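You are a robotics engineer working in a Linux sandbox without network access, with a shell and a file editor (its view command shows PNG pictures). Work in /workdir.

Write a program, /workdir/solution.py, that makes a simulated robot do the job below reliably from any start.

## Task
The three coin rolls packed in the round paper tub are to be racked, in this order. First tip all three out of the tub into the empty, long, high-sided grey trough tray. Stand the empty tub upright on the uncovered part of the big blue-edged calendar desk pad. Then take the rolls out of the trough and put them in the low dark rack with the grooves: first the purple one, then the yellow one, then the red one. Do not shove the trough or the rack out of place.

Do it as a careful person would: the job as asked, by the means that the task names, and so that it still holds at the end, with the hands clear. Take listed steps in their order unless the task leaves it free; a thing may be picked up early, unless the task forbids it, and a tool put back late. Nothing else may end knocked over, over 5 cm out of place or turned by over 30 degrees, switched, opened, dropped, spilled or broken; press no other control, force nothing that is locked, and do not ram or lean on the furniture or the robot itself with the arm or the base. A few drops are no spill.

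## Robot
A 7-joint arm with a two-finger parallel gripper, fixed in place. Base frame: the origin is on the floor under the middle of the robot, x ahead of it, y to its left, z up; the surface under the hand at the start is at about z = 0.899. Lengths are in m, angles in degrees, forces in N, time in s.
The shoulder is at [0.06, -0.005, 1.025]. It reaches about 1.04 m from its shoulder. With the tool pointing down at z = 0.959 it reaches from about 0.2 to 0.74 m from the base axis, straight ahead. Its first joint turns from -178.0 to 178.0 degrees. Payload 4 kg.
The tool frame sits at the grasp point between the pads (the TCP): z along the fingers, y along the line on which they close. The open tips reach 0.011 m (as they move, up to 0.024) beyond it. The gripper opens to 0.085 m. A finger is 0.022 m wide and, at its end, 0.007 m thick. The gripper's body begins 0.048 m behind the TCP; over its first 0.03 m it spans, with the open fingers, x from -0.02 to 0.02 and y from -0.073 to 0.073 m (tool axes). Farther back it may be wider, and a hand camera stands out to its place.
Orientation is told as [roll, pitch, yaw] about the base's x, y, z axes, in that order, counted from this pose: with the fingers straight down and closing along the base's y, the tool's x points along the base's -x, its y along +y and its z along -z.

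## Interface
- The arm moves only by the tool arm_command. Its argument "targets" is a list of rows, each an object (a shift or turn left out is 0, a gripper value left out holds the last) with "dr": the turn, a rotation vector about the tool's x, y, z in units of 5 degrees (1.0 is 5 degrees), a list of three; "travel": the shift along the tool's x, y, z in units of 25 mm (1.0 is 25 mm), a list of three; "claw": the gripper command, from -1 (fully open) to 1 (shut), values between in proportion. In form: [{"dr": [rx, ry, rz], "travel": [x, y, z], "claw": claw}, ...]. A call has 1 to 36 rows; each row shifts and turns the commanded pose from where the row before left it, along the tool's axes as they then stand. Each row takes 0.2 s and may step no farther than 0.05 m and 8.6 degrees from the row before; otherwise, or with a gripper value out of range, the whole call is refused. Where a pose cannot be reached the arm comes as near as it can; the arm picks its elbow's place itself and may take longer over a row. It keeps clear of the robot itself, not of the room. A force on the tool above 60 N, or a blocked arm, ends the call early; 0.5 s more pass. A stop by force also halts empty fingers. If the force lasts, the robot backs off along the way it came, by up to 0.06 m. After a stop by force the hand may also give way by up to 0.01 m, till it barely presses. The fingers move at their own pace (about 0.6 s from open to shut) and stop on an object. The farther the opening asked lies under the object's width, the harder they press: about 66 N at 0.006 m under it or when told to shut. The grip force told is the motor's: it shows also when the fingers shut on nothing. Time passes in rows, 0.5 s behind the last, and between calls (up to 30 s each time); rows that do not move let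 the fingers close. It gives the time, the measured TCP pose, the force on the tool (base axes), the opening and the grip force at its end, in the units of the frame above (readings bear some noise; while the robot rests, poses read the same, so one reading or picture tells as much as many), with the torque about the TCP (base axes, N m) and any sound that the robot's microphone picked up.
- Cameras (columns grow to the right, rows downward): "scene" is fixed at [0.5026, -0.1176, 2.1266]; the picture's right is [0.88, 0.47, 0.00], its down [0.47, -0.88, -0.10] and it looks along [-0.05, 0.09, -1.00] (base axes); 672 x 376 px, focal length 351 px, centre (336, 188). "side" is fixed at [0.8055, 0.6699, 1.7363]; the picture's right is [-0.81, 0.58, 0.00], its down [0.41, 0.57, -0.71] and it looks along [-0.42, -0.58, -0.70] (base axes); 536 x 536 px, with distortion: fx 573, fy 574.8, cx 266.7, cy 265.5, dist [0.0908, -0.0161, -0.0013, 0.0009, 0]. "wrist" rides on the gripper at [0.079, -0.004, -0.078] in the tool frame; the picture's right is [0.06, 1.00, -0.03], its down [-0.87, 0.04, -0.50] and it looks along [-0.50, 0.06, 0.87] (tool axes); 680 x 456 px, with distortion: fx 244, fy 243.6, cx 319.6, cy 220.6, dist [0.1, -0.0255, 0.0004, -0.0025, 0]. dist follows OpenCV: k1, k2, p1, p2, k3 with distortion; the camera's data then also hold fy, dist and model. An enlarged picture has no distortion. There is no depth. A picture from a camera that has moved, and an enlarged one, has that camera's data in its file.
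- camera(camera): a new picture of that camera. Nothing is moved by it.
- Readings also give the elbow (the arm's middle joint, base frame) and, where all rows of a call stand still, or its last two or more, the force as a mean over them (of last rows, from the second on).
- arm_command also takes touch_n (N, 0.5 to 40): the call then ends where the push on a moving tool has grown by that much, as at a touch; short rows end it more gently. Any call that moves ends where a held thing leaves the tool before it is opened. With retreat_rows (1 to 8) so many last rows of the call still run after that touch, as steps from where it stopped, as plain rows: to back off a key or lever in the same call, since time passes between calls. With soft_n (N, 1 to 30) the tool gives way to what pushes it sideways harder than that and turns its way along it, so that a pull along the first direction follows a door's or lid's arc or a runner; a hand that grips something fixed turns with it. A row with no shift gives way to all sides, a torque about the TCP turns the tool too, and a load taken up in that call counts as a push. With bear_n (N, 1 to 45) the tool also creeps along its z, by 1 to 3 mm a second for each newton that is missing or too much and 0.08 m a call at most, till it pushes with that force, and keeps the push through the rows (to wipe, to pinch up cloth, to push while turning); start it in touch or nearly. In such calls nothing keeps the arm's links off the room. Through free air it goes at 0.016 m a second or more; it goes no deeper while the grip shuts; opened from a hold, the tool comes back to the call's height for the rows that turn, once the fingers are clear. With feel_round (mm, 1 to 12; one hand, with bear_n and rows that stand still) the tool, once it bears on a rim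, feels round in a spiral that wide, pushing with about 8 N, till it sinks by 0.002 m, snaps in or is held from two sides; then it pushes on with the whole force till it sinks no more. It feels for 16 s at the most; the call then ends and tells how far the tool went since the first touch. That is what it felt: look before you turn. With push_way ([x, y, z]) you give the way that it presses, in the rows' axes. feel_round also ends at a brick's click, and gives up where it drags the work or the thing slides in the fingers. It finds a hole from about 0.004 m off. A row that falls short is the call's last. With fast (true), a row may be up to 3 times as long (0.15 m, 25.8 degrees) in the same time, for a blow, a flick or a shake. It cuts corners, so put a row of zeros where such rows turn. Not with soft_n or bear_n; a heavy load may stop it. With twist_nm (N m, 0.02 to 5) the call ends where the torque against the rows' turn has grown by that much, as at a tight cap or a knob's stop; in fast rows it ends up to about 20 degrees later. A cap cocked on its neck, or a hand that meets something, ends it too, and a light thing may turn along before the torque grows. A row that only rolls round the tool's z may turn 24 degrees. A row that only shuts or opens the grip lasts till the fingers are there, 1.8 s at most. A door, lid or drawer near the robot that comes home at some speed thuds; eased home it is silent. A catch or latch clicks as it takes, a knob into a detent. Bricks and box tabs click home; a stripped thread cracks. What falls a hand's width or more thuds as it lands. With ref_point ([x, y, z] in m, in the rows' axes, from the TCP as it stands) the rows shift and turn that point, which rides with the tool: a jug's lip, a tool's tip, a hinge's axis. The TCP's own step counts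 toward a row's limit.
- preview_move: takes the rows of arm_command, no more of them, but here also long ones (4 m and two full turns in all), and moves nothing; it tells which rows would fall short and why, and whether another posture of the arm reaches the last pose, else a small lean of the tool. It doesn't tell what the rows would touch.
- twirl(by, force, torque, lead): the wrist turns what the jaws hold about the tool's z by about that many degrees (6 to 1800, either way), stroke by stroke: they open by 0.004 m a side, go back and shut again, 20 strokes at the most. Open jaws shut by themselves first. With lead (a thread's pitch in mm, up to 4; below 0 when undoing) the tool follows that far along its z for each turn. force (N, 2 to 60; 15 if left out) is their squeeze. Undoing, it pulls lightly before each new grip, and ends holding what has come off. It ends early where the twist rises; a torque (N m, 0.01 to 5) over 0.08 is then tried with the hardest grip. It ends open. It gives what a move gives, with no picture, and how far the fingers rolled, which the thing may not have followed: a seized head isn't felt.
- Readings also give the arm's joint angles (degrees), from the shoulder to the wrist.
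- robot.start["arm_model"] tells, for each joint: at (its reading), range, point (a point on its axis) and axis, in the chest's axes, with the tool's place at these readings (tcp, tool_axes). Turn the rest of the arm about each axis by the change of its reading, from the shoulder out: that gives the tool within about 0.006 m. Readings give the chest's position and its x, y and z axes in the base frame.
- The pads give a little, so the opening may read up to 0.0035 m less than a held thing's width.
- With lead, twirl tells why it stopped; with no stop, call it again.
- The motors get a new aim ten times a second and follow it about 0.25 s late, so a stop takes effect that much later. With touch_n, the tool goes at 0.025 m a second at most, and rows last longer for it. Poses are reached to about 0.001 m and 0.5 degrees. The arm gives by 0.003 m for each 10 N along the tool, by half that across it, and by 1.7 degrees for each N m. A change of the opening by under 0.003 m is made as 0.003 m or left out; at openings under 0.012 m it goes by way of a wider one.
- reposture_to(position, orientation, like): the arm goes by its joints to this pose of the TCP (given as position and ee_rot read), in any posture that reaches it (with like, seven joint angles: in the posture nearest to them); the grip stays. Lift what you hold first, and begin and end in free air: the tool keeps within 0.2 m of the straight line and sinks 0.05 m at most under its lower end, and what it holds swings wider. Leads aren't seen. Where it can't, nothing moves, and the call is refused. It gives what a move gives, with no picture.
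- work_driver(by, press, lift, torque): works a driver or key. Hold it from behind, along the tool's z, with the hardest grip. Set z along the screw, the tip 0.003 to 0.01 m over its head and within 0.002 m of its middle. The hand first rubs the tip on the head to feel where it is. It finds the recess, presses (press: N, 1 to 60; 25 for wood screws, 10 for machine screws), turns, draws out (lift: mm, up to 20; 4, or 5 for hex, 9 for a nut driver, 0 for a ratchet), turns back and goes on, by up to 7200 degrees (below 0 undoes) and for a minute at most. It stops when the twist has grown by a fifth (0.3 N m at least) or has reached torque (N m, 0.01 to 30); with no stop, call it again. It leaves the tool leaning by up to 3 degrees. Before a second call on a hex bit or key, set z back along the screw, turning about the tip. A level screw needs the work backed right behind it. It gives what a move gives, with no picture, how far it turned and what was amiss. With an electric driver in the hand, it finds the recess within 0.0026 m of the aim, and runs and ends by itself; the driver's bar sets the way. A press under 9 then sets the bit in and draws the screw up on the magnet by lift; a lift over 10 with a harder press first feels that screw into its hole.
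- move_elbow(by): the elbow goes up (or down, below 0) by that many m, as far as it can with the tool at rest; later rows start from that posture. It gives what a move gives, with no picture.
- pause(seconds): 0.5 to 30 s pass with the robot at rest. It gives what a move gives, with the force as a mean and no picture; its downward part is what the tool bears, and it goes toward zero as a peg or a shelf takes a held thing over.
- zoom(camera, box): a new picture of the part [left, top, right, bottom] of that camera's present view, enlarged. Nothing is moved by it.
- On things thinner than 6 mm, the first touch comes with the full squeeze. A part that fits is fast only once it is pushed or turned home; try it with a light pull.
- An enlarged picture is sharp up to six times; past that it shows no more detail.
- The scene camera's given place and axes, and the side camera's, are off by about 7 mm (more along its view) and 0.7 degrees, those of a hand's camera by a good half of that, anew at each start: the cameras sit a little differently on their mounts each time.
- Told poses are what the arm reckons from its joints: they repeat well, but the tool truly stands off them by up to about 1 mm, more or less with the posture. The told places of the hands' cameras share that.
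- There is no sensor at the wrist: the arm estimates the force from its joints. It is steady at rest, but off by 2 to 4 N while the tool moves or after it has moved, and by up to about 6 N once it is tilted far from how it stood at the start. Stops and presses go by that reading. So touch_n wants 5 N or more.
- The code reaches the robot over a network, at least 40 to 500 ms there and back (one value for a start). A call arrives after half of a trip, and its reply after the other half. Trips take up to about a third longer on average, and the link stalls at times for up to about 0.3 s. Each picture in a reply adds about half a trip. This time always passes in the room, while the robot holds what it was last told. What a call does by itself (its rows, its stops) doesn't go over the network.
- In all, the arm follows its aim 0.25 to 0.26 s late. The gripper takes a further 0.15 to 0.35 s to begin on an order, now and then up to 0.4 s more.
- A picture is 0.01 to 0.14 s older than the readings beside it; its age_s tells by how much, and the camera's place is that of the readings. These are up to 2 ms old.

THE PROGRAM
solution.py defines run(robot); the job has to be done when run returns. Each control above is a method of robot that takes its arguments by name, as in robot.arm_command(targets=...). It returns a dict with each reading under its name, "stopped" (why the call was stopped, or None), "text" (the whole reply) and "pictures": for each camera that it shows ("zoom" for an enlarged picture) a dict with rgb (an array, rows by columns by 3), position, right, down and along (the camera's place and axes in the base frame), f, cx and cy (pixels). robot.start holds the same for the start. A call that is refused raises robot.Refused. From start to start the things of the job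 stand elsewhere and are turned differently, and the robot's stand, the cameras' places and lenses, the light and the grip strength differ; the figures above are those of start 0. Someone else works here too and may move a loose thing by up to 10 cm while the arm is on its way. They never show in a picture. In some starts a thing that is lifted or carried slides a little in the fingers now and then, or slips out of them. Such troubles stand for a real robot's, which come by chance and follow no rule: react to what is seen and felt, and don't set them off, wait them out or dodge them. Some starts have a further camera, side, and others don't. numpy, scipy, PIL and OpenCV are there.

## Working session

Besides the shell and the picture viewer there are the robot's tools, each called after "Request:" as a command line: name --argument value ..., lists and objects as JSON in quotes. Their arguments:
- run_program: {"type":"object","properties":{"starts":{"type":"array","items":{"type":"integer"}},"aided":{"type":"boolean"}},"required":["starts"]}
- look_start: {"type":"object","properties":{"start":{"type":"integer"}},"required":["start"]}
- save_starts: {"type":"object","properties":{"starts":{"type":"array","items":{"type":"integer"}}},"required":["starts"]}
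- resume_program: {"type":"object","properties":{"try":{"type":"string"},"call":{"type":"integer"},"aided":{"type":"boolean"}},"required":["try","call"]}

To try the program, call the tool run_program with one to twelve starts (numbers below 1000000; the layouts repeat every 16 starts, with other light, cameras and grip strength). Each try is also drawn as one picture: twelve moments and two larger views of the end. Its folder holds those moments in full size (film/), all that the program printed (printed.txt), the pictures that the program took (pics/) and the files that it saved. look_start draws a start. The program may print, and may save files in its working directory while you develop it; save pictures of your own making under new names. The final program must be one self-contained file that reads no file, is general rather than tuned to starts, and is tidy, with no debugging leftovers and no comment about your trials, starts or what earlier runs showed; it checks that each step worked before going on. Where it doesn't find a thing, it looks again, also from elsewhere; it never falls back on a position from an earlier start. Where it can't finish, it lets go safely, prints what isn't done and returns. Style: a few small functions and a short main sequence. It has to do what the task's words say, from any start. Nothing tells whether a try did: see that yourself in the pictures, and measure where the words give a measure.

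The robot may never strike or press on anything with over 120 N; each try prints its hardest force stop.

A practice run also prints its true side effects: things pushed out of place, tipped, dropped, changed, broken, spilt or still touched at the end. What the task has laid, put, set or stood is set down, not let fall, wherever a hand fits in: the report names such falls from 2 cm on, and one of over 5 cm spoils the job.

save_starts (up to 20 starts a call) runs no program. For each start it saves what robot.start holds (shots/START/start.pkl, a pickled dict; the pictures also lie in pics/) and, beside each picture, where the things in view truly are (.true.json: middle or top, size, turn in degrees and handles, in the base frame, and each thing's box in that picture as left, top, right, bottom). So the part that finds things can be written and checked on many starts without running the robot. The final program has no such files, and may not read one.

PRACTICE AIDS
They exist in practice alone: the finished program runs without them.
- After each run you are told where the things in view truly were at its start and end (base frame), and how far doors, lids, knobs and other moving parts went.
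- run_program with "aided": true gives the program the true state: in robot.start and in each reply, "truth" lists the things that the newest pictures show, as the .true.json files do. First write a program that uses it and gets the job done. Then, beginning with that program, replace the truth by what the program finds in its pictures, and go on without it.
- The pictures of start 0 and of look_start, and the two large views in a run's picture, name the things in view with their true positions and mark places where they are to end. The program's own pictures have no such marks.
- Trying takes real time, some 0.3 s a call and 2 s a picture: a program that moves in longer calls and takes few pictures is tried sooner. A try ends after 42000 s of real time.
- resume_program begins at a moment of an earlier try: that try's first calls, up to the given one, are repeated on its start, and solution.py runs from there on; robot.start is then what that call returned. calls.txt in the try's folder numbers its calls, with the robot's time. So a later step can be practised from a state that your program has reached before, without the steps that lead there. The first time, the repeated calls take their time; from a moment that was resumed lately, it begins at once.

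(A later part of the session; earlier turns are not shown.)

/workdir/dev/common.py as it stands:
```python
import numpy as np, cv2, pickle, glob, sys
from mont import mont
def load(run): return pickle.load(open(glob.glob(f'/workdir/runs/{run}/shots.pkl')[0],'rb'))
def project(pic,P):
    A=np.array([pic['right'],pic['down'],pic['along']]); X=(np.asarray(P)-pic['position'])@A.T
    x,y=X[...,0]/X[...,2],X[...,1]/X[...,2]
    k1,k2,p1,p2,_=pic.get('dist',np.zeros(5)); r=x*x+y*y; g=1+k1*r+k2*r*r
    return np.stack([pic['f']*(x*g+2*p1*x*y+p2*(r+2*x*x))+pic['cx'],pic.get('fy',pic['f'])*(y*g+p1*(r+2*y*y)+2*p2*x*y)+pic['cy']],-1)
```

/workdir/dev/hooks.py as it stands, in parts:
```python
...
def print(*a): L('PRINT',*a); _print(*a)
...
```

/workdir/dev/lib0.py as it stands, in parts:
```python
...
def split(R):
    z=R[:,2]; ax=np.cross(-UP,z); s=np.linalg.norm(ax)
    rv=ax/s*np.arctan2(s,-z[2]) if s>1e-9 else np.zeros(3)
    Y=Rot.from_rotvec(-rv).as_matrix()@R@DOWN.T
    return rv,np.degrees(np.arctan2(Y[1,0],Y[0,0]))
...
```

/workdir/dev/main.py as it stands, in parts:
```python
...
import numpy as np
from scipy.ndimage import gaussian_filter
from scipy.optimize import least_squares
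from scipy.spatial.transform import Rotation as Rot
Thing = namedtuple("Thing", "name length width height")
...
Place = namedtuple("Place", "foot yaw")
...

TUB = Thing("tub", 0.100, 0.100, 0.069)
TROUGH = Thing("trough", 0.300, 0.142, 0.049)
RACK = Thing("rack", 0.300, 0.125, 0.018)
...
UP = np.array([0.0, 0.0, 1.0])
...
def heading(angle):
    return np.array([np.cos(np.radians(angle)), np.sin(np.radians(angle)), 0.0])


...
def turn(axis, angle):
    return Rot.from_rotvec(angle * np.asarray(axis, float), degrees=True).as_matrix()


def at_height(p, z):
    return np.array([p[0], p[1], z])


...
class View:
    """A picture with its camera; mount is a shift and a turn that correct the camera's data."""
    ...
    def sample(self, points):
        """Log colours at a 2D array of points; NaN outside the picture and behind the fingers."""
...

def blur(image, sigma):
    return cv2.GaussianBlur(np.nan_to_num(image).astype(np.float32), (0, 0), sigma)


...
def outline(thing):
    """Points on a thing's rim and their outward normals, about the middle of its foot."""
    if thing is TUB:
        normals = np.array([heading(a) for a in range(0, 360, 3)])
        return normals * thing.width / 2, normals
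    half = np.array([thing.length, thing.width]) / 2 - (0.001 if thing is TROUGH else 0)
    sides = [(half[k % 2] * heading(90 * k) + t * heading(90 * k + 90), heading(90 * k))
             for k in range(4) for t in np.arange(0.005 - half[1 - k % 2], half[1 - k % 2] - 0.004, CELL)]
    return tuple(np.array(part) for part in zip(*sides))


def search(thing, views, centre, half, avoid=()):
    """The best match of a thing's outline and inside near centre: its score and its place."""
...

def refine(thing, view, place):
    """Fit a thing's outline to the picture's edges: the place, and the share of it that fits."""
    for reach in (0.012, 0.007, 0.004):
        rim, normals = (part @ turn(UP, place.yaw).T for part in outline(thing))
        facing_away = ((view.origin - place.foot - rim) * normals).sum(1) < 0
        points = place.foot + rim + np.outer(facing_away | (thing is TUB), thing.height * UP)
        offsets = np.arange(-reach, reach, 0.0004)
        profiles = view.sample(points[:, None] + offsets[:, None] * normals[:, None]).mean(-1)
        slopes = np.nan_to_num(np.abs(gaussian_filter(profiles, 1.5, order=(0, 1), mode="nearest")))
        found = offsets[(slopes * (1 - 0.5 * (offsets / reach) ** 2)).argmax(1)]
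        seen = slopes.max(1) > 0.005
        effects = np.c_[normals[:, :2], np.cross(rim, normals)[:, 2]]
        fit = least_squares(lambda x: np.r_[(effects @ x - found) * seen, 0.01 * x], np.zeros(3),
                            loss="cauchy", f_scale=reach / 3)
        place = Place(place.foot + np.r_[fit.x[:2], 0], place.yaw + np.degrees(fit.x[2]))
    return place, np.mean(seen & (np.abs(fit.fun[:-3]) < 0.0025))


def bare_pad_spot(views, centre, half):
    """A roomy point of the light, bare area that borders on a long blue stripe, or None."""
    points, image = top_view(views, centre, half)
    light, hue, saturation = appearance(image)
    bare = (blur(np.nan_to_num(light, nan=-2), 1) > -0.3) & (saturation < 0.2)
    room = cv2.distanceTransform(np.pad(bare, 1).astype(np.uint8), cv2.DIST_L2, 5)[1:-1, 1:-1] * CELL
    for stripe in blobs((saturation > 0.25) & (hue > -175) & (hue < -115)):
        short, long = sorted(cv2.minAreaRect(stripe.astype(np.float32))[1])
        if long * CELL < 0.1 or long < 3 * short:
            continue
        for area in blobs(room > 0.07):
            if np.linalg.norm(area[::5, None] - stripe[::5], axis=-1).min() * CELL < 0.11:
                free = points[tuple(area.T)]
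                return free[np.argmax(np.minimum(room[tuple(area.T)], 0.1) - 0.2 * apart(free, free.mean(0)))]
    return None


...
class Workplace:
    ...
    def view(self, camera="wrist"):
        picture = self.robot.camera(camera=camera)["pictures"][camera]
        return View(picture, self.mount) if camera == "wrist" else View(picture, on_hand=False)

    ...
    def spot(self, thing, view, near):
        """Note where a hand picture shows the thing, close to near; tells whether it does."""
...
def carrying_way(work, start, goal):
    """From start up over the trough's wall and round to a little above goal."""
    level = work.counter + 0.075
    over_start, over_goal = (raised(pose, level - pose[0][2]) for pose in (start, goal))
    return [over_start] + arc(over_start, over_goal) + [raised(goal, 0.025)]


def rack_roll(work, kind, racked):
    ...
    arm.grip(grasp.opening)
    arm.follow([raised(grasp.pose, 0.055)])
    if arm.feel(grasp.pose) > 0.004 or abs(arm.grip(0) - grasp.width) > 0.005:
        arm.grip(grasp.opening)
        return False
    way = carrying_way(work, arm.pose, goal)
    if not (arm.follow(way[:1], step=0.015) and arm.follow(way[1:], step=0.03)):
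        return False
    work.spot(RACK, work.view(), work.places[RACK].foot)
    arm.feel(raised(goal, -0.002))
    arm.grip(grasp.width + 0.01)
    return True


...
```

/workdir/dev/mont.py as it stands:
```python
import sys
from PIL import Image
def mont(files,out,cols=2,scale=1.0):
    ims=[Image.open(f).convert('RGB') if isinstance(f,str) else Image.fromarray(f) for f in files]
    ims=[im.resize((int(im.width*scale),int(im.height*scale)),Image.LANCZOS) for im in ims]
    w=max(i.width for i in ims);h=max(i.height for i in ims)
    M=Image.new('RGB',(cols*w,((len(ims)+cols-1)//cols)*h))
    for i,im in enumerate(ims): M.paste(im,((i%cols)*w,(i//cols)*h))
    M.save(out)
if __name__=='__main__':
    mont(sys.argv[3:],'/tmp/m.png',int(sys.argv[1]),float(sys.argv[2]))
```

Request:
run_program --starts '[16]' --aided true

```text
start 16: the program ran to its end; ended at 192 s after 92 calls; force stops 0; side effects: roll tray was pushed out of place; picture: runs/016_start16/film.png
truly, at the start (base frame, m): paper tub middle [0.472, 0.217, 0.934], turned -92.0 degrees; narrow tray middle [0.402, 0.0, 0.924], turned 16.0 degrees; desk pad top [0.463, 0.399, 0.902], turned -88.0 degrees; two euro coin roll middle [0.487, 0.218, 0.916], turned 94.0 degrees; coin roll tray middle [0.441, -0.396, 0.908], turned 87.0 degrees; one euro coin roll middle [0.457, 0.218, 0.915], turned -87.0 degrees; five cent coin roll middle [0.47, 0.216, 0.933], turned -86.0 degrees; equals key middle [0.584, -0.162, 0.919], slid to -0.0 (shut 0.0, open 0.002); comma key middle [0.583, -0.134, 0.919], slid to -0.0 (shut 0.0, open 0.002); plus key middle [0.585, -0.19, 0.919], slid to -0.0 (shut 0.0, open 0.002); zero key middle [0.582, -0.106, 0.919], slid to -0.0 (shut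 0.0, open 0.002); player card middle [0.558, 0.021, 0.947], turned -99.0 degrees; three key middle [0.61, -0.161, 0.919], slid to -0.0 (shut 0.0, open 0.002); two key middle [0.609, -0.133, 0.919], slid to -0.0 (shut 0.0, open 0.002); minus key middle [0.611, -0.189, 0.919], slid to -0.0 (shut 0.0, open 0.002); one key middle [0.608, -0.105, 0.919], slid to -0.0 (shut 0.0, open 0.002)
truly, at the end (base frame, m): paper tub middle [0.494, 0.386, 0.937], turned -102.0 degrees; narrow tray middle [0.441, -0.072, 0.924], turned 7.0 degrees; desk pad top [0.463, 0.399, 0.902], turned -88.0 degrees; two euro coin roll middle [0.44, -0.378, 0.917], turned -3.0 degrees; coin roll tray middle [0.441, -0.396, 0.908], turned 87.0 degrees; one euro coin roll middle [0.444, -0.341, 0.915], turned 177.0 degrees; five cent coin roll middle [0.446, -0.304, 0.914], turned 176.0 degrees; ten euro banknote middle [0.619, -0.256, 0.904], its own corners [[0.557, -0.293, 0.903], [0.684, -0.285, 0.903], [0.68, -0.218, 0.903], [0.553, -0.226, 0.903]], 100% lying open; plus key middle [0.585, -0.19, 0.919], slid to -0.0 (shut 0.0, open 0.002); minus key middle [0.611, -0.189, 0.919], slid to -0.0 (shut 0.0, open 0.002); equals key middle [0.584, -0.162, 0.919], slid to -0.0 (shut 0.0, open 0.002); receipt pad middle [0.646, -0.557, 0.902], turned -103.0 degrees; three key middle [0.61, -0.161, 0.919], slid to -0.0 (shut 0.0, open 0.002); times key middle [0.637, -0.188, 0.919], slid to -0.0 (shut 0.0, open 0.002); comma key middle [0.583, -0.134, 0.919], slid to -0.0 (shut 0.0, open 0.002); six key middle [0.636, -0.16, 0.919], slid to -0.0 (shut 0.0, open 0.002)
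truly, parts that move: equals key slides from 0 (shut) to 2 (open) mm: -0 at the start, -0 to -0 on the way, -0 at the end; comma key slides from 0 (shut) to 2 (open) mm: -0 at the start, -0 to -0 on the way, -0 at the end; plus key slides from 0 (shut) to 2 (open) mm: -0 at the start, -0 to -0 on the way, -0 at the end; zero key slides from 0 (shut) to 2 (open) mm: -0 at the start, -0 to -0 on the way, -0 at the end; three key slides from 0 (shut) to 2 (open) mm: -0 at the start, -0 to -0 on the way, -0 at the end; two key slides from 0 (shut) to 2 (open) mm: -0 at the start, -0 to -0 on the way, -0 at the end; minus key slides from 0 (shut) to 2 (open) mm: -0 at the start, -0 to -0 on the way, -0 at the end; one key slides from 0 (shut) to 2 (open) mm: -0 at the start, -0 to -0 on the way, -0 at the end
```

```bash
cd /workdir; cut -c1-190 runs/016_start16/log.txt | grep -v picture
```

```text
  0.0 E spot [0.485, 0.389, 0.9] [0.463, 0.399, 0.902]
  5.6   #2 repost 0 [0.4565, 0.416, 0.9991] q [41, 31, -19, 78, 25, 64, -59] w 0.0853 F [-0.8, 0.4, 0.4] 
  6.7   #4 arm_co 1 [0.4559, 0.4163, 1.0107] q [42, 31, -19, 76, 25, 65, -58] w 0.0853 F [-0.6, 0.7, 0.3] 
 13.1   #5 repost 0 [0.4836, 0.3783, 1.1222] q [44, 39, 6, 36, -4, 105, 53] w 0.0853 F [0.1, 0.8, -0.6] 
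 16.9   #7 repost 0 [0.4121, 0.3692, 1.0576] q [59, 18, -1, 88, 26, 64, 107] w 0.0853 F [-3.1, 1.1, 0.9] 
 16.9 E calib (np.float64(0.5), array([-0.9, -1.5,  1.4,  0. ,  0.2,  0.6]))
 16.9 E search rack 1.89 err [  8. -16.] 1.0
 16.9 E search trough 1.69 err [ 11. -19.] -2.0
 25.2   #10 repost 0 [0.3571, -0.031, 1.0742] q [-36, -9, -20, 110, -10, 69, 33] w 0.0853 F [-0.9, 0.5, -0.6] 
 25.2 E search trough 1.55 err [ 2. -1.] -2.0
 25.2 E refine trough 1.00 err [-0.5  1.2] 0.3
 25.2 E search tub 1.80 err [  7. -23.] 
 32.2   #13 repost 0 [0.5299, 0.1683, 1.0627] q [8, 34, -15, 58, 0, 97, 134] w 0.0853 F [-1.0, 0.7, -1.2] 
 32.2 E search tub 1.59 err [-1. -1.] 
 32.2 E refine tub 0.53 err [-0.6 -2.2] 
 34.4   #15 arm_co 1 [0.5299, 0.1681, 1.0631] q [8, 34, -15, 58, 0, 97, 134] w 0.0212 F [-0.8, 0.7, -1.2] 
 38.4   #16 repost 0 [0.4401, 0.1764, 1.0523] q [68, 6, 17, 113, 46, 57, 71] w 0.0212 F [-0.4, -0.2, -0.4] 
 38.4 E search tub 0.87 err [   3.4 -127.2] 
 38.4 E refine tub 0.70 err [   2.  -130.7] 
 39.9   #19 arm_co 2 [0.4376, 0.1713, 1.0111] q [67, 9, 17, 119, 49, 51, 64] w 0.0212 F [-1.3, -0.4, 0.5] 
 42.1   #20 arm_co 4 [0.4405, 0.1751, 0.9712] q [69, 14, 21, 122, 52, 44, 58] w 0.0212 F [-1.0, 1.0, 0.1] 
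 43.5   #21 arm_co 1 [0.4404, 0.175, 0.972] q [69, 14, 21, 122, 51, 44, 59] w 0.0065 F [-1.4, 0.9, 1.1] 
 45.2   #22 arm_co 5 [0.4402, 0.1751, 1.0327] q [69, 8, 19, 115, 46, 54, 69] w 0.0065 F [-1.4, 0.9, -5.8] 
 48.6   #23 arm_co 14 [0.3547, 0.0286, 1.0328] q [59, 19, 34, 103, 21, 86, 38] w 0.0061 F [0.7, 1.4, -10.8] 
 53.1   #24 arm_co 19 [0.3759, -0.0451, 1.008] q [-6, 37, 34, 86, -27, 111, 125] w 0.0061 F [-1.8, -1.1, -3.9] 
 58.6   #25 arm_co 24 [0.3716, -0.0286, 0.9986] q [-33, 52, -4, 83, -28, 118, 121] w 0.0061 F [-1.7, -3.3, 1.9] 
 65.8   #26 arm_co 33 [0.4509, 0.353, 1.0] q [43, 37, -36, 85, 60, 85, 47] w 0.0061 F [-1.5, 0.3, 0.8] 
 67.9   #27 arm_co 3 [0.4506, 0.3524, 0.9788] q [43, 38, -35, 87, 61, 82, 44] w 0.0061 F [-0.5, -0.4, 0.3] STOP stopped in row 3: the force on the tool changed by as much as was asked; the c
 69.5   #28 arm_co 1 [0.4506, 0.3524, 0.9788] q [43, 38, -35, 87, 61, 82, 44] w 0.018 F [0.0, -0.1, -0.7] 
 71.0   #29 arm_co 4 [0.4506, 0.3525, 1.0288] q [43, 35, -36, 83, 58, 87, 50] w 0.018 F [-0.9, -0.3, -0.7] 
 71.0   #30 refused reposture_to it found no way there; nothing moved
 71.0   #31 preview  row 1 (row 1: joint 6 at its end (1 is at the shoulder); short by 0.006 m and 4.0 degrees; no clear posture reac
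 77.7   #32 repost 0 [0.4288, 0.398, 1.0669] q [53, 28, 1, 68, 10, 79, -62] w 0.018 F [-0.2, -0.3, -0.5] 
 77.7 E search tub 0.89 err [1. 1.] 
 77.7 E refine tub 0.46 err [ 2.6 -1.5] 
 77.7 E search rack 1.89 err [  8. -16.] 1.0
 86.1   #35 repost 0 [0.3921, -0.408, 1.0425] q [-51, 25, 9, 77, -14, 72, 60] w 0.018 F [-1.0, 1.5, -0.5] 
 86.1 E search rack 1.88 err [-1. -1.] 1.0
 86.1 E refine rack 1.00 err [-0.3  0.4] -0.0
 89.4   #37 repost 0 [0.3464, -0.0126, 1.0734] q [-30, -11, -17, 112, -10, 69, 32] w 0.018 F [0.3, 0.4, -0.5] 
 89.4 E search trough 1.59 err [-1.5  0.2] -2.0
 89.4 E refine trough 1.00 err [-0.7  1.7] 0.3
 89.4 E roll purple 1 1.00 err [-1.  -0.4 -1.3] 0.2 pitch -1
 89.4 E roll yellow 1 0.97 err [-0.7 -4.7 -4.7] -0.1 pitch 0
 89.4 E roll red 1 0.97 err [-1.6 -1.4 -0.5] 7.5 pitch -9
 89.4 E grasps purple 302 ('end', 'open 14', 'held', array([ 0. ,  0. , 13.8]), 'lean 1', 'wrist -60') in trough [('p', [-90, 11, 15], 90), ('y', [-118, 14, 11], 90), ('r', [-139, 7, 14], 97
 92.1   #39 arm_co 1 [0.3464, -0.0128, 1.0736] q [-30, -11, -17, 112, -10, 69, 32] w 0.0713 F [-0.2, 0.5, -0.2] 
 97.5   #40 repost 0 [0.4173, -0.0891, 1.0185] q [-12, 10, 3, 101, -1, 68, -58] w 0.0713 F [-0.4, 0.8, -1.4] 
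 97.5 E roll purple 2 1.00 err [-0.7  0.6  0.6] 0.3 pitch -1
 97.5 E roll yellow 2 0.92 err [-0.8 -0.6  1.6] 0.1 pitch 1
 97.5 E roll red 2 0.86 err [-1.7  0.3  0.9] 0.7 pitch 1
 97.5 E grasps purple 246 ('end', 'open 14', 'held', array([ 3. ,  0. , 13.8]), 'lean 1', 'wrist -60') in trough [('p', [-89, 10, 17], 90), ('y', [-114, 13, 17], 90), ('r', [-137, 7, 15], 90
 99.2   #43 arm_co 1 [0.4172, -0.089, 1.0186] q [-12, 10, 3, 101, -1, 68, -58] w 0.0713 F [-0.4, 1.0, -1.2] 
100.0   #44 arm_co 1 [0.4156, -0.0856, 0.985] q [-12, 12, 3, 105, -1, 63, -59] w 0.0713 F [0.1, -0.2, -1.6] 
102.9   #45 arm_co 6 [0.4155, -0.0857, 0.9301] q [-12, 16, 3, 111, -2, 53, -58] w 0.0713 F [0.7, 0.3, 0.2] 
104.9   #46 arm_co 1 [0.4156, -0.086, 0.9307] q [-12, 16, 3, 112, -2, 53, -58] w 0.0569 F [1.1, 0.8, -0.4] 
106.1   #47 arm_co 3 [0.416, -0.0858, 0.9745] q [-11, 12, 4, 107, -1, 61, -59] w 0.0569 F [-0.4, 1.2, -3.7] 
109.4     moved trough [0.403, -0.002, 0.924] -> [0.438, -0.058, 0.924] yaw 7.0 tilt 0
109.4   #48 arm_co 13 [0.4402, -0.3754, 0.9548] q [-38, 35, 13, 76, -8, 70, -43] w 0.0569 F [-1.3, 1.0, -2.0] 
109.4 E search rack 0.83 err [ -3.3 -38.6] -3.0
109.4 E refine rack 0.21 err [ -2.6 -38.7] -0.0
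111.9   #50 arm_co 3 [0.4401, -0.3752, 0.9307] q [-38, 36, 12, 78, -8, 66, -42] w 0.0569 F [-0.7, 0.7, 3.2] 
113.4   #51 arm_co 1 [0.4402, -0.3752, 0.9309] q [-38, 36, 13, 78, -8, 67, -42] w 0.0673 F [0.3, 0.7, -1.1] 
115.2   #52 arm_co 5 [0.4405, -0.3748, 1.0086] q [-37, 33, 14, 69, -7, 80, -43] w 0.0673 F [-0.5, 0.4, -0.6] 
121.3   #53 repost 0 [0.3843, -0.3912, 1.0425] q [-47, 22, 14, 80, -16, 72, 61] w 0.0673 F [-0.6, -0.3, -1.5] 
121.3 E search rack 1.80 err [-0.3 -2.6] 1.0
121.3 E refine rack 1.00 err [-0.4  0.2] -0.0
121.3 E roll purple 1 1.00 err [-0.  -0.6  2.3] -1.1 pitch 1
124.7   #55 repost 0 [0.347, -0.0141, 1.0738] q [-32, -12, -18, 112, -10, 68, 33] w 0.0673 F [-0.4, -0.2, 1.3] 
124.7 E search trough 1.54 err [-5.7 15.7] -1.0
124.7 E refine trough 0.84 err [-1.2 10.2] -0.1
126.8   #57 repost 0 [0.3805, -0.0534, 1.0733] q [-34, -6, -18, 108, -7, 67, 25] w 0.0673 F [-1.4, -0.3, -0.8] 
126.8 E search trough 1.56 err [-1.2  1.2] -1.0
126.8 E refine trough 0.90 err [-0.7  0.5] 0.4
126.8 E roll yellow 1 1.00 err [-1.  -0.3  0.7] -0.5 pitch 1
126.8 E roll red 1 1.00 err [-1.  -1.7 -0.1] 6.4 pitch -7
126.8 E grasps yellow 136 ('end', 'open 14', 'held', array([ 6. ,  0. , 13.1]), 'lean 1', 'wrist -60') in trough [('y', [-114, 13, 16], 89), ('r', [-138, 7, 14], 96)]
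129.0   #59 arm_co 1 [0.3803, -0.0531, 1.0735] q [-34, -6, -18, 108, -7, 67, 25] w 0.0742 F [-1.1, 0.3, -0.5] 
134.3   #60 repost 0 [0.4387, -0.1659, 1.0185] q [-31, 18, -10, 91, 4, 73, -64] w 0.0742 F [-0.2, -0.3, -0.3] 
134.3 E roll yellow 2 1.00 err [-0.7  0.4  1.7] -0.3 pitch 1
134.3 E roll red 2 0.75 err [-1.   0.2  1.8] 0.6 pitch 1
134.3 E grasps yellow 208 ('end', 'open 14', 'held', array([ 3. ,  0. , 13.1]), 'lean 1', 'wrist -59') in trough [('y', [-113, 13, 17], 89), ('r', [-137, 7, 16], 90)]
135.9   #63 arm_co 1 [0.4387, -0.1659, 1.0188] q [-31, 18, -10, 91, 4, 73, -64] w 0.0742 F [-0.2, -0.1, -0.5] 
136.8   #64 arm_co 1 [0.4389, -0.1695, 0.9849] q [-31, 19, -10, 95, 4, 67, -63] w 0.0742 F [-0.1, 2.0, -1.5] 
139.6   #65 arm_co 6 [0.4393, -0.169, 0.93] q [-30, 23, -9, 101, 5, 57, -64] w 0.0742 F [0.2, 0.4, -1.0] 
141.6   #66 arm_co 1 [0.4392, -0.169, 0.9303] q [-30, 23, -9, 101, 5, 57, -64] w 0.0605 F [0.6, 0.5, -1.0] 
142.8   #67 arm_co 3 [0.4394, -0.1689, 0.9746] q [-30, 20, -9, 97, 4, 65, -63] w 0.0605 F [-1.1, 0.8, -3.9] 
145.0     moved trough [0.438, -0.058, 0.924] -> [0.441, -0.072, 0.924] yaw 7.0 tilt 0
145.0   #68 arm_co 7 [0.4432, -0.338, 0.9531] q [-44, 32, -4, 81, 2, 67, -53] w 0.0605 F [-1.0, 0.2, -2.8] 
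145.0 E search rack 0.73 err [ -0.4 -29.8] 1.0
145.0 E refine rack 0.21 err [ -2.5 -29.7] -0.2
147.6   #70 arm_co 3 [0.4441, -0.3379, 0.9307] q [-44, 33, -5, 83, 3, 64, -54] w 0.0605 F [-1.4, 2.3, 3.0] 
149.3   #71 arm_co 1 [0.4441, -0.3378, 0.9306] q [-44, 33, -5, 83, 3, 64, -54] w 0.0706 F [-0.8, 1.6, -1.9] 
150.9   #72 arm_co 5 [0.4438, -0.3375, 1.0096] q [-44, 29, -4, 74, 2, 76, -54] w 0.0706 F [0.1, 0.8, -1.6] 
157.5   #73 repost 0 [0.3837, -0.3913, 1.0423] q [-48, 22, 12, 81, -15, 71, 60] w 0.0706 F [-0.9, 0.1, 0.2] 
157.5 E search rack 1.71 err [-0.4 -2.8] 1.0
157.5 E refine rack 1.00 err [-0.6  0.2] -0.0
157.5 E roll purple 1 1.00 err [-0.2 -0.6  2.8] -1.2 pitch 1
157.5 E roll yellow 1 1.00 err [-0.4  0.7  1.2] -1.4 pitch 1
161.0   #75 repost 0 [0.3809, -0.0627, 1.0735] q [-33, -5, -15, 108, -7, 67, 27] w 0.0706 F [-0.6, 0.1, 0.1] 
161.0 E search trough 1.58 err [-0.7  2.5] -1.0
161.0 E refine trough 0.98 err [-0.2  0.4] -0.2
161.0 E roll red 1 1.00 err [-1.  -0.6  0.6] 0.2 pitch 0
161.0 E grasps red 212 ('end', 'open 14', 'held', array([ 0. ,  0. , 13.8]), 'lean 0', 'wrist -56') in trough [('r', [-130, 7, 15], 89)]
163.3   #77 arm_co 1 [0.3809, -0.0627, 1.0735] q [-33, -5, -15, 108, -7, 67, 27] w 0.0835 F [-0.6, 0.3, 0.1] 
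168.2   #78 repost 0 [0.4491, -0.2018, 1.018] q [-23, 19, 6, 88, -2, 73, -54] w 0.0835 F [-0.4, 0.8, -0.9] 
168.2 E roll red 2 0.82 err [-0.7  0.1  1.5] 0.4 pitch 0
168.2 E grasps red 238 ('end', 'open 14', 'held', array([ 0. ,  0. , 10.8]), 'lean 0', 'wrist -56') in trough [('r', [-129, 7, 16], 90)]
169.7   #81 arm_co 1 [0.449, -0.2015, 1.0183] q [-23, 19, 6, 88, -2, 73, -54] w 0.0835 F [-0.3, 0.8, -1.0] 
170.8   #82 arm_co 2 [0.4493, -0.2007, 0.9812] q [-23, 21, 6, 93, -3, 66, -53] w 0.0835 F [-0.4, 0.8, -0.5] 
173.7   #83 arm_co 6 [0.4497, -0.2005, 0.9261] q [-23, 24, 6, 99, -4, 57, -53] w 0.0835 F [-1.2, -0.4, 0.0] 
175.6   #84 arm_co 1 [0.4496, -0.2007, 0.9264] q [-23, 24, 6, 99, -3, 56, -53] w 0.0688 F [-1.4, -0.4, -0.3] 
177.0   #85 arm_co 4 [0.4492, -0.2011, 0.9756] q [-23, 21, 7, 94, -3, 64, -53] w 0.0688 F [-1.0, 0.3, -1.4] 
178.8   #86 arm_co 5 [0.4452, -0.3035, 0.9502] q [-31, 29, 11, 86, -6, 65, -50] w 0.0688 F [-0.3, 1.1, -2.5] 
178.8 E search rack 0.62 err [-0.6 18.2] -3.0
178.8 E refine rack 0.20 err [-0.2 18.2] -0.1
181.4   #88 arm_co 3 [0.4457, -0.3038, 0.9263] q [-31, 30, 11, 89, -6, 61, -49] w 0.0688 F [-1.0, 1.4, 0.6] 
183.4   #89 arm_co 1 [0.4457, -0.3039, 0.9263] q [-32, 30, 11, 89, -6, 61, -49] w 0.0788 F [-1.7, 1.2, -1.5] 
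185.1   #90 arm_co 5 [0.4449, -0.303, 1.0104] q [-31, 26, 12, 80, -6, 74, -50] w 0.0788 F [-0.4, 0.0, -0.5] 
191.5   #91 repost 0 [0.384, -0.3912, 1.0428] q [-47, 22, 14, 80, -16, 72, 61] w 0.0788 F [-1.1, 1.3, 0.1] 
191.5 E search rack 1.70 err [-0.6 -2.8] 1.0
191.5 E refine rack 1.00 err [-0.6  0.4] -0.0
191.5 E roll purple 1 1.00 err [-0.2 -0.4  1.8] -1.0 pitch 0
191.5 E roll yellow 1 1.00 err [-0.3  0.9  1.4] -0.8 pitch 0
191.5 E roll red 1 1.00 err [0.1 1.4 0.5] 0.5 pitch 1
191.5 END tub [0.494, 0.386, 0.937] -102.0 0
191.5 END trough [0.441, -0.072, 0.924] 7.0 0
191.5 END rack [0.441, -0.396, 0.908] 87.0 0
191.5 END purple [0.44, -0.378, 0.917] -3.0 120
191.5 END yellow [0.444, -0.341, 0.915] 177.0 119
191.5 END red [0.446, -0.304, 0.914] 176.0 90
191.5 real 206
```

```bash
cd /workdir/dev; grep picture ../runs/016_start16/log.txt | sed -n '7,10p'; python3 -c "
from common import *
S=load('016_start16')
mont([S[i]['pic']['rgb'] for i in (6,7,8,12,13,14)],'/tmp/m.png',3,0.75)"
```

```text
 25.2   #12 picture 6 scene
 32.2   #14 picture 7 wrist
 38.4   #17 picture 8 wrist
 77.7   #33 picture 9 wrist
```

View /tmp/m.png

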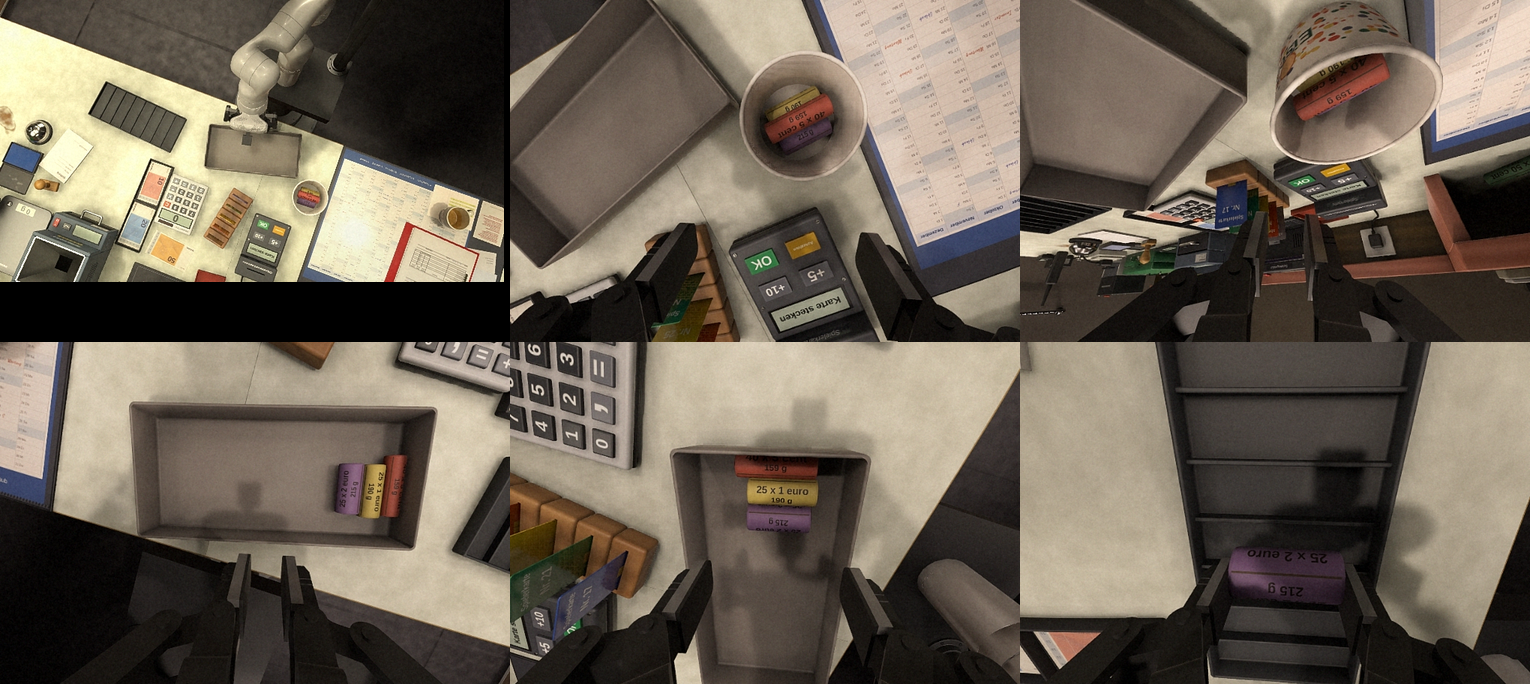

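```bash
cd /workdir/dev; python3 - <<'E'
s=open('main.py').read()
s=s.replace("""        slopes = np.nan_to_num(np.abs(gaussian_filter(profiles, 1.5, order=(0, 1), mode="nearest")))
""","""        slopes = np.nan_to_num(-4 * gaussian_filter(profiles, (1.5, 3), order=(0, 2), mode="nearest") if thing is TUB
                               else np.abs(gaussian_filter(profiles, 1.5, order=(0, 1), mode="nearest")))
""")
s=s.replace("offsets = np.arange(-reach, reach, 0.0004)","offsets = np.arange(-reach, reach, 0.0004)")
s=s.replace("level = work.counter + 0.075","level = work.counter + 0.092")
s=s.replace("    work.spot(RACK, work.view(), work.places[RACK].foot)\n","")
open('main.py','w').write(s)
E
cat > t8.py <<'E'
from main import *
from common import load
np.set_printoptions(precision=1,suppress=True)
rng=np.random.default_rng(1)
C=[]
for run,ls in (('009_start16',('tub','pregrasp','tubset')),('014_start18',('tub',)),('014_start21',('tub',))):
    S={s['label']:s for s in load(run)}
    for l in ls: C.append((run+l,S[l]['pic'],{t['name']:t for t in S[l]['truth']}['paper tub']))
S=load('016_start16')
for i in (7,8,9): C.append(('16_%d'%i,S[i]['pic'],S[i]['truth']['paper tub']))
for n,pic,t in C:
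    f=at_height(t['centre'],t['foot_top_z'][0]); v=View(pic); out=[]
    for d in (0.003,0.008,0.012,0.025,0.06):
        p,q=refine(TUB,v,Place(f+d*heading(rng.uniform(0,360)),0)); out.append('%s %.2f'%(1000*(p.foot-f)[:2],q))
    sc,p=search(TUB,[v],f,(0.17,0.17))
    print(n,*out,'| %.2f'%sc,1000*(p.foot-f)[:2])
E
python3 t8.py
```

```text
009_start16tub [0.5 3.5] 0.63 [ 2.7 -5.5] 0.74 [1.7 3.8] 0.68 [ 23.5 -10. ] 0.57 [-24.6  56.5] 0.40 | 1.71 [ 1. -2.]
009_start16pregrasp [0.1 0.2] 0.81 [ 0.1 -3.1] 0.64 [0.1 0.3] 0.81 [-22.1  -8.4] 0.42 [58.8  7.5] 0.40 | 0.86 [  22. -101.]
009_start16tubset [ 1.4 -5.5] 0.74 [-3.  -3.8] 0.63 [1.5 4.8] 0.59 [ -3.6 -24.4] 0.64 [-14.7  59.3] 0.53 | 1.00 [-2. -5.]
014_start18tub [3.1 2.3] 0.65 [3.  2.3] 0.62 [2.8 2.2] 0.65 [ 9.5 22. ] 0.60 [-0.1 63.3] 0.34 | 1.58 [4. 4.]
014_start21tub [-2.8 -6.9] 0.69 [-1.8  2.4] 0.68 [-8.4 -2.1] 0.76 [22.6 -4.7] 0.48 [59.3 -6.7] 0.36 | 1.79 [-2. -5.]
16_7 [ 0.3 -5.3] 0.60 [-3.3  0.4] 0.67 [-0.9  3.6] 0.79 [18.2 17.8] 0.51 [ 57.8 -13.1] 0.48 | 1.60 [ 1. -2.]
16_8 [-0.1  0.7] 0.82 [-0.1  0.6] 0.78 [-0.4 -1.1] 0.81 [  5.7 -16.6] 0.52 [-44.2 -39.2] 0.49 | 0.92 [  16. -137.]
16_9 [ 3.4 -0.1] 0.55 [3.3 0.5] 0.55 [-3.1 -5. ] 0.53 [-23.5   6.8] 0.48 [53.3 25.1] 0.24 | 0.91 [-2. -2.]
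```

```bash
cd /workdir/dev; cat > t9.py <<'E'
exec(open('t8.py').read().split("for n,pic,t in C:")[0])
from mont import mont
ims=[]
for n,pic,t in C:
    f=at_height(t['centre'],t['foot_top_z'][1]); v=View(pic)
    nr=np.array([heading(a) for a in range(0,360,2)]); r=np.arange(0.035,0.065,0.0002)
    im=np.exp(v.sample(f+r[None,:,None]*nr[:,None]))-12; im=np.uint8(np.clip(np.nan_to_num(im),0,255)); im[::10,75]=(255,0,0); ims.append(im)
mont(ims,'/tmp/m.png',8,1.3)
E
python3 t9.py
```

```text
(no output)
```

View /tmp/m.png

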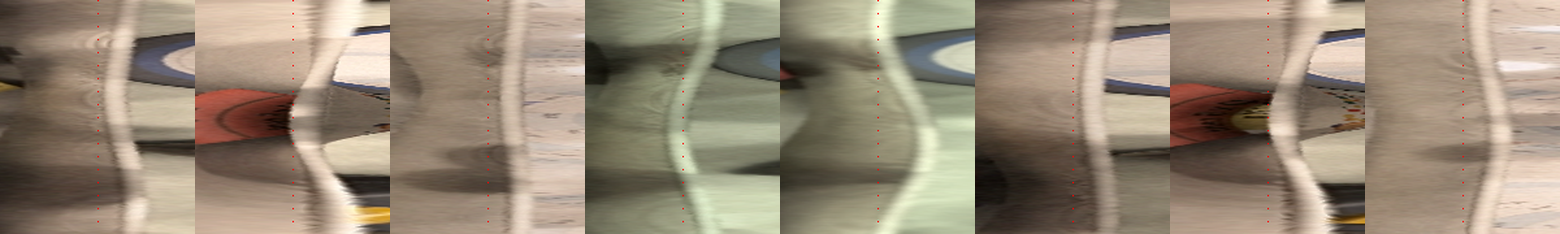

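```bash
cd /workdir/dev; python3 - <<'E'
s=open('main.py').read()
s=s.replace('TUB = Thing("tub", 0.100, 0.100, 0.069)','TUB = Thing("tub", 0.107, 0.107, 0.069)')
a=s.index("def refine("); b=s.index("def bare_pad_spot")
s=s[:a]+'''def refine(thing, view, place):
    """Shift a thing's outline onto the picture's edges: the place, and the share that is on one."""
    offsets = 0.0004 * np.arange(-60, 61)
    for step in (0.0015, 0.0004):
        rim, normals = (part @ turn(UP, place.yaw).T for part in outline(thing))
        facing_away = ((view.origin - place.foot - rim) * normals).sum(1) < 0
        points = place.foot + rim + np.outer(facing_away | (thing is TUB), thing.height * UP)
        profiles = blur(view.sample(points[:, None] + offsets[:, None] * normals[:, None]).mean(-1), 1.5, np.nan)
        inner, outer = np.roll(profiles, 7, axis=1), np.roll(profiles, -7, axis=1)
        if thing is TUB:
            contrast = np.minimum(profiles - inner, profiles - outer + 0.05)
        else:
            contrast = np.abs(outer - inner) / 3
        votes = np.nan_to_num(contrast / (np.abs(contrast) + 0.1))
        moves = step * np.array(list(itertools.product(range(-7, 8), range(-7, 8), range(-4, 5))))
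        moves[:, 2] *= 0 if thing is TUB else 8
        effects = np.c_[normals[:, :2], np.cross(rim, normals)[:, 2]]
        tally = votes[np.arange(len(rim)), np.clip(np.round(moves @ effects.T / 0.0004).astype(int) + 60, 0, 120)]
        best = tally.sum(1).argmax()
        place = Place(place.foot + np.r_[moves[best, :2], 0], place.yaw + np.degrees(moves[best, 2]))
    return place, np.mean(tally[best] > 0.25)


'''+s[b:]
s=s.replace('''def blur(image, sigma):
    return cv2.GaussianBlur(np.nan_to_num(image).astype(np.float32), (0, 0), sigma)''','''def blur(image, sigma, unseen=0.0):
    return cv2.GaussianBlur(np.nan_to_num(image, nan=unseen).astype(np.float32), (0, 0), sigma)''')
s=s.replace("blur(np.nan_to_num(light, nan=-2), 1)","blur(light, 1, -2)")
s=s.replace("from scipy.ndimage import gaussian_filter\n","")
s=s.replace("half = np.array([thing.length, thing.width]) / 2 - (0.001 if thing is TROUGH else 0)","half = np.array([thing.length, thing.width]) / 2")
open('main.py','w').write(s)
E
cat >> t8.py <<'E'
for i,th,n in ((5,TROUGH,'narrow tray'),(12,TROUGH,'narrow tray'),(11,RACK,'coin roll tray'),(15,RACK,'coin roll tray')):
    t=S[i]['truth'][n]; f=at_height(t['centre'],t['foot_top_z'][0]); v=View(S[i]['pic'],np.array([-0.9e-3,-1.5e-3,1.4e-3,0,0.0035,0.01])); out=[]; y=t['yaw']+90*(th is TROUGH)
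    for d in (0.003,0.008,0.012,0.025,0.06):
        p,q=refine(th,v,Place(f+d*heading(rng.uniform(0,360)),y+rng.uniform(-2,2))); out.append('%s %.1f %.2f'%(1000*(p.foot-f)[:2],p.yaw-y,q))
    print(n,*out)
E
python3 t8.py
```

```text
009_start16tub [ 1.1 -1.3] 0.82 [ 1.2 -1.3] 0.81 [ 1.4 -1.5] 0.84 [ 16.8 -11.7] 0.07 [-19.7  55.1] 0.16 | 1.59 [1. 1.]
009_start16pregrasp [ 4.  -2.8] 0.47 [ 4.2 -2.7] 0.49 [-17.6   3.1] 0.19 [-17.1   2.5] 0.21 [45.8 16.9] 0.15 | 0.91 [4. 1.]
009_start16tubset [-9.3 -9.4] 0.21 [ 0.8 -0.4] 0.62 [ 0.9 -0.4] 0.65 [ -2.3 -11. ] 0.27 [-16.9  45.8] 0.05 | 1.10 [ 1. -2.]
014_start18tub [5.1 0.3] 0.55 [4.5 0.4] 0.57 [3.5 0.3] 0.54 [ 1.9 29.1] 0.15 [-2.3 66.9] 0.19 | 1.51 [4. 7.]
014_start21tub [-3. -3.] 0.77 [-3. -3.] 0.78 [-2.9 -3. ] 0.75 [ 27.7 -14.8] 0.10 [ 48.2 -27.6] 0.09 | 1.68 [-2.  1.]
16_7 [ 1.  -1.1] 0.93 [ 0.9 -0.9] 0.97 [ 1.  -0.7] 0.97 [19.4 34.5] 0.11 [ 62.  -18.8] 0.10 | 1.39 [ 1. -2.]
16_8 [ 3.  -1.5] 0.50 [ 3.  -1.9] 0.50 [ 2.7 -1.7] 0.53 [  7.2 -31.4] 0.16 [-50.  -41.1] 0.04 | 0.99 [ 4. -2.]
16_9 [-1.5 -1.1] 0.62 [-1.2 -1. ] 0.65 [-1.3 -1. ] 0.71 [-20.8  -3.5] 0.07 [64.8 22.5] 0.05 | 1.01 [-2. -2.]
narrow tray [-0.4 -0. ] 0.2 0.97 [-0.3  0.1] 0.2 0.96 [-0.3 -0.4] 0.2 0.98 [-14.8  -2.8] -0.2 0.72 [28.8 35.6] 2.1 0.31
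narrow tray [-0.8 -0.1] -0.0 1.00 [-0.9 -0.4] -0.2 1.00 [-0.9 -0.1] -0.1 1.00 [  6.8 -26.9] -0.1 0.77 [ 29.9 -49.7] 0.0 0.45
coin roll tray [-0.5  0.4] 0.1 1.00 [-0.8  0.1] 0.0 1.00 [-0.7  0.2] -0.0 1.00 [ 0.1 12.3] 0.0 0.85 [  7.  -45.9] 5.3 0.44
coin roll tray [-0.8 -0.2] -0.1 1.00 [-0.8 -0. ] 0.1 1.00 [-0.8  0. ] -0.0 1.00 [ -1.5 -12.9] 0.1 0.86 [ 16.9 -48.2] 0.1 0.14
```

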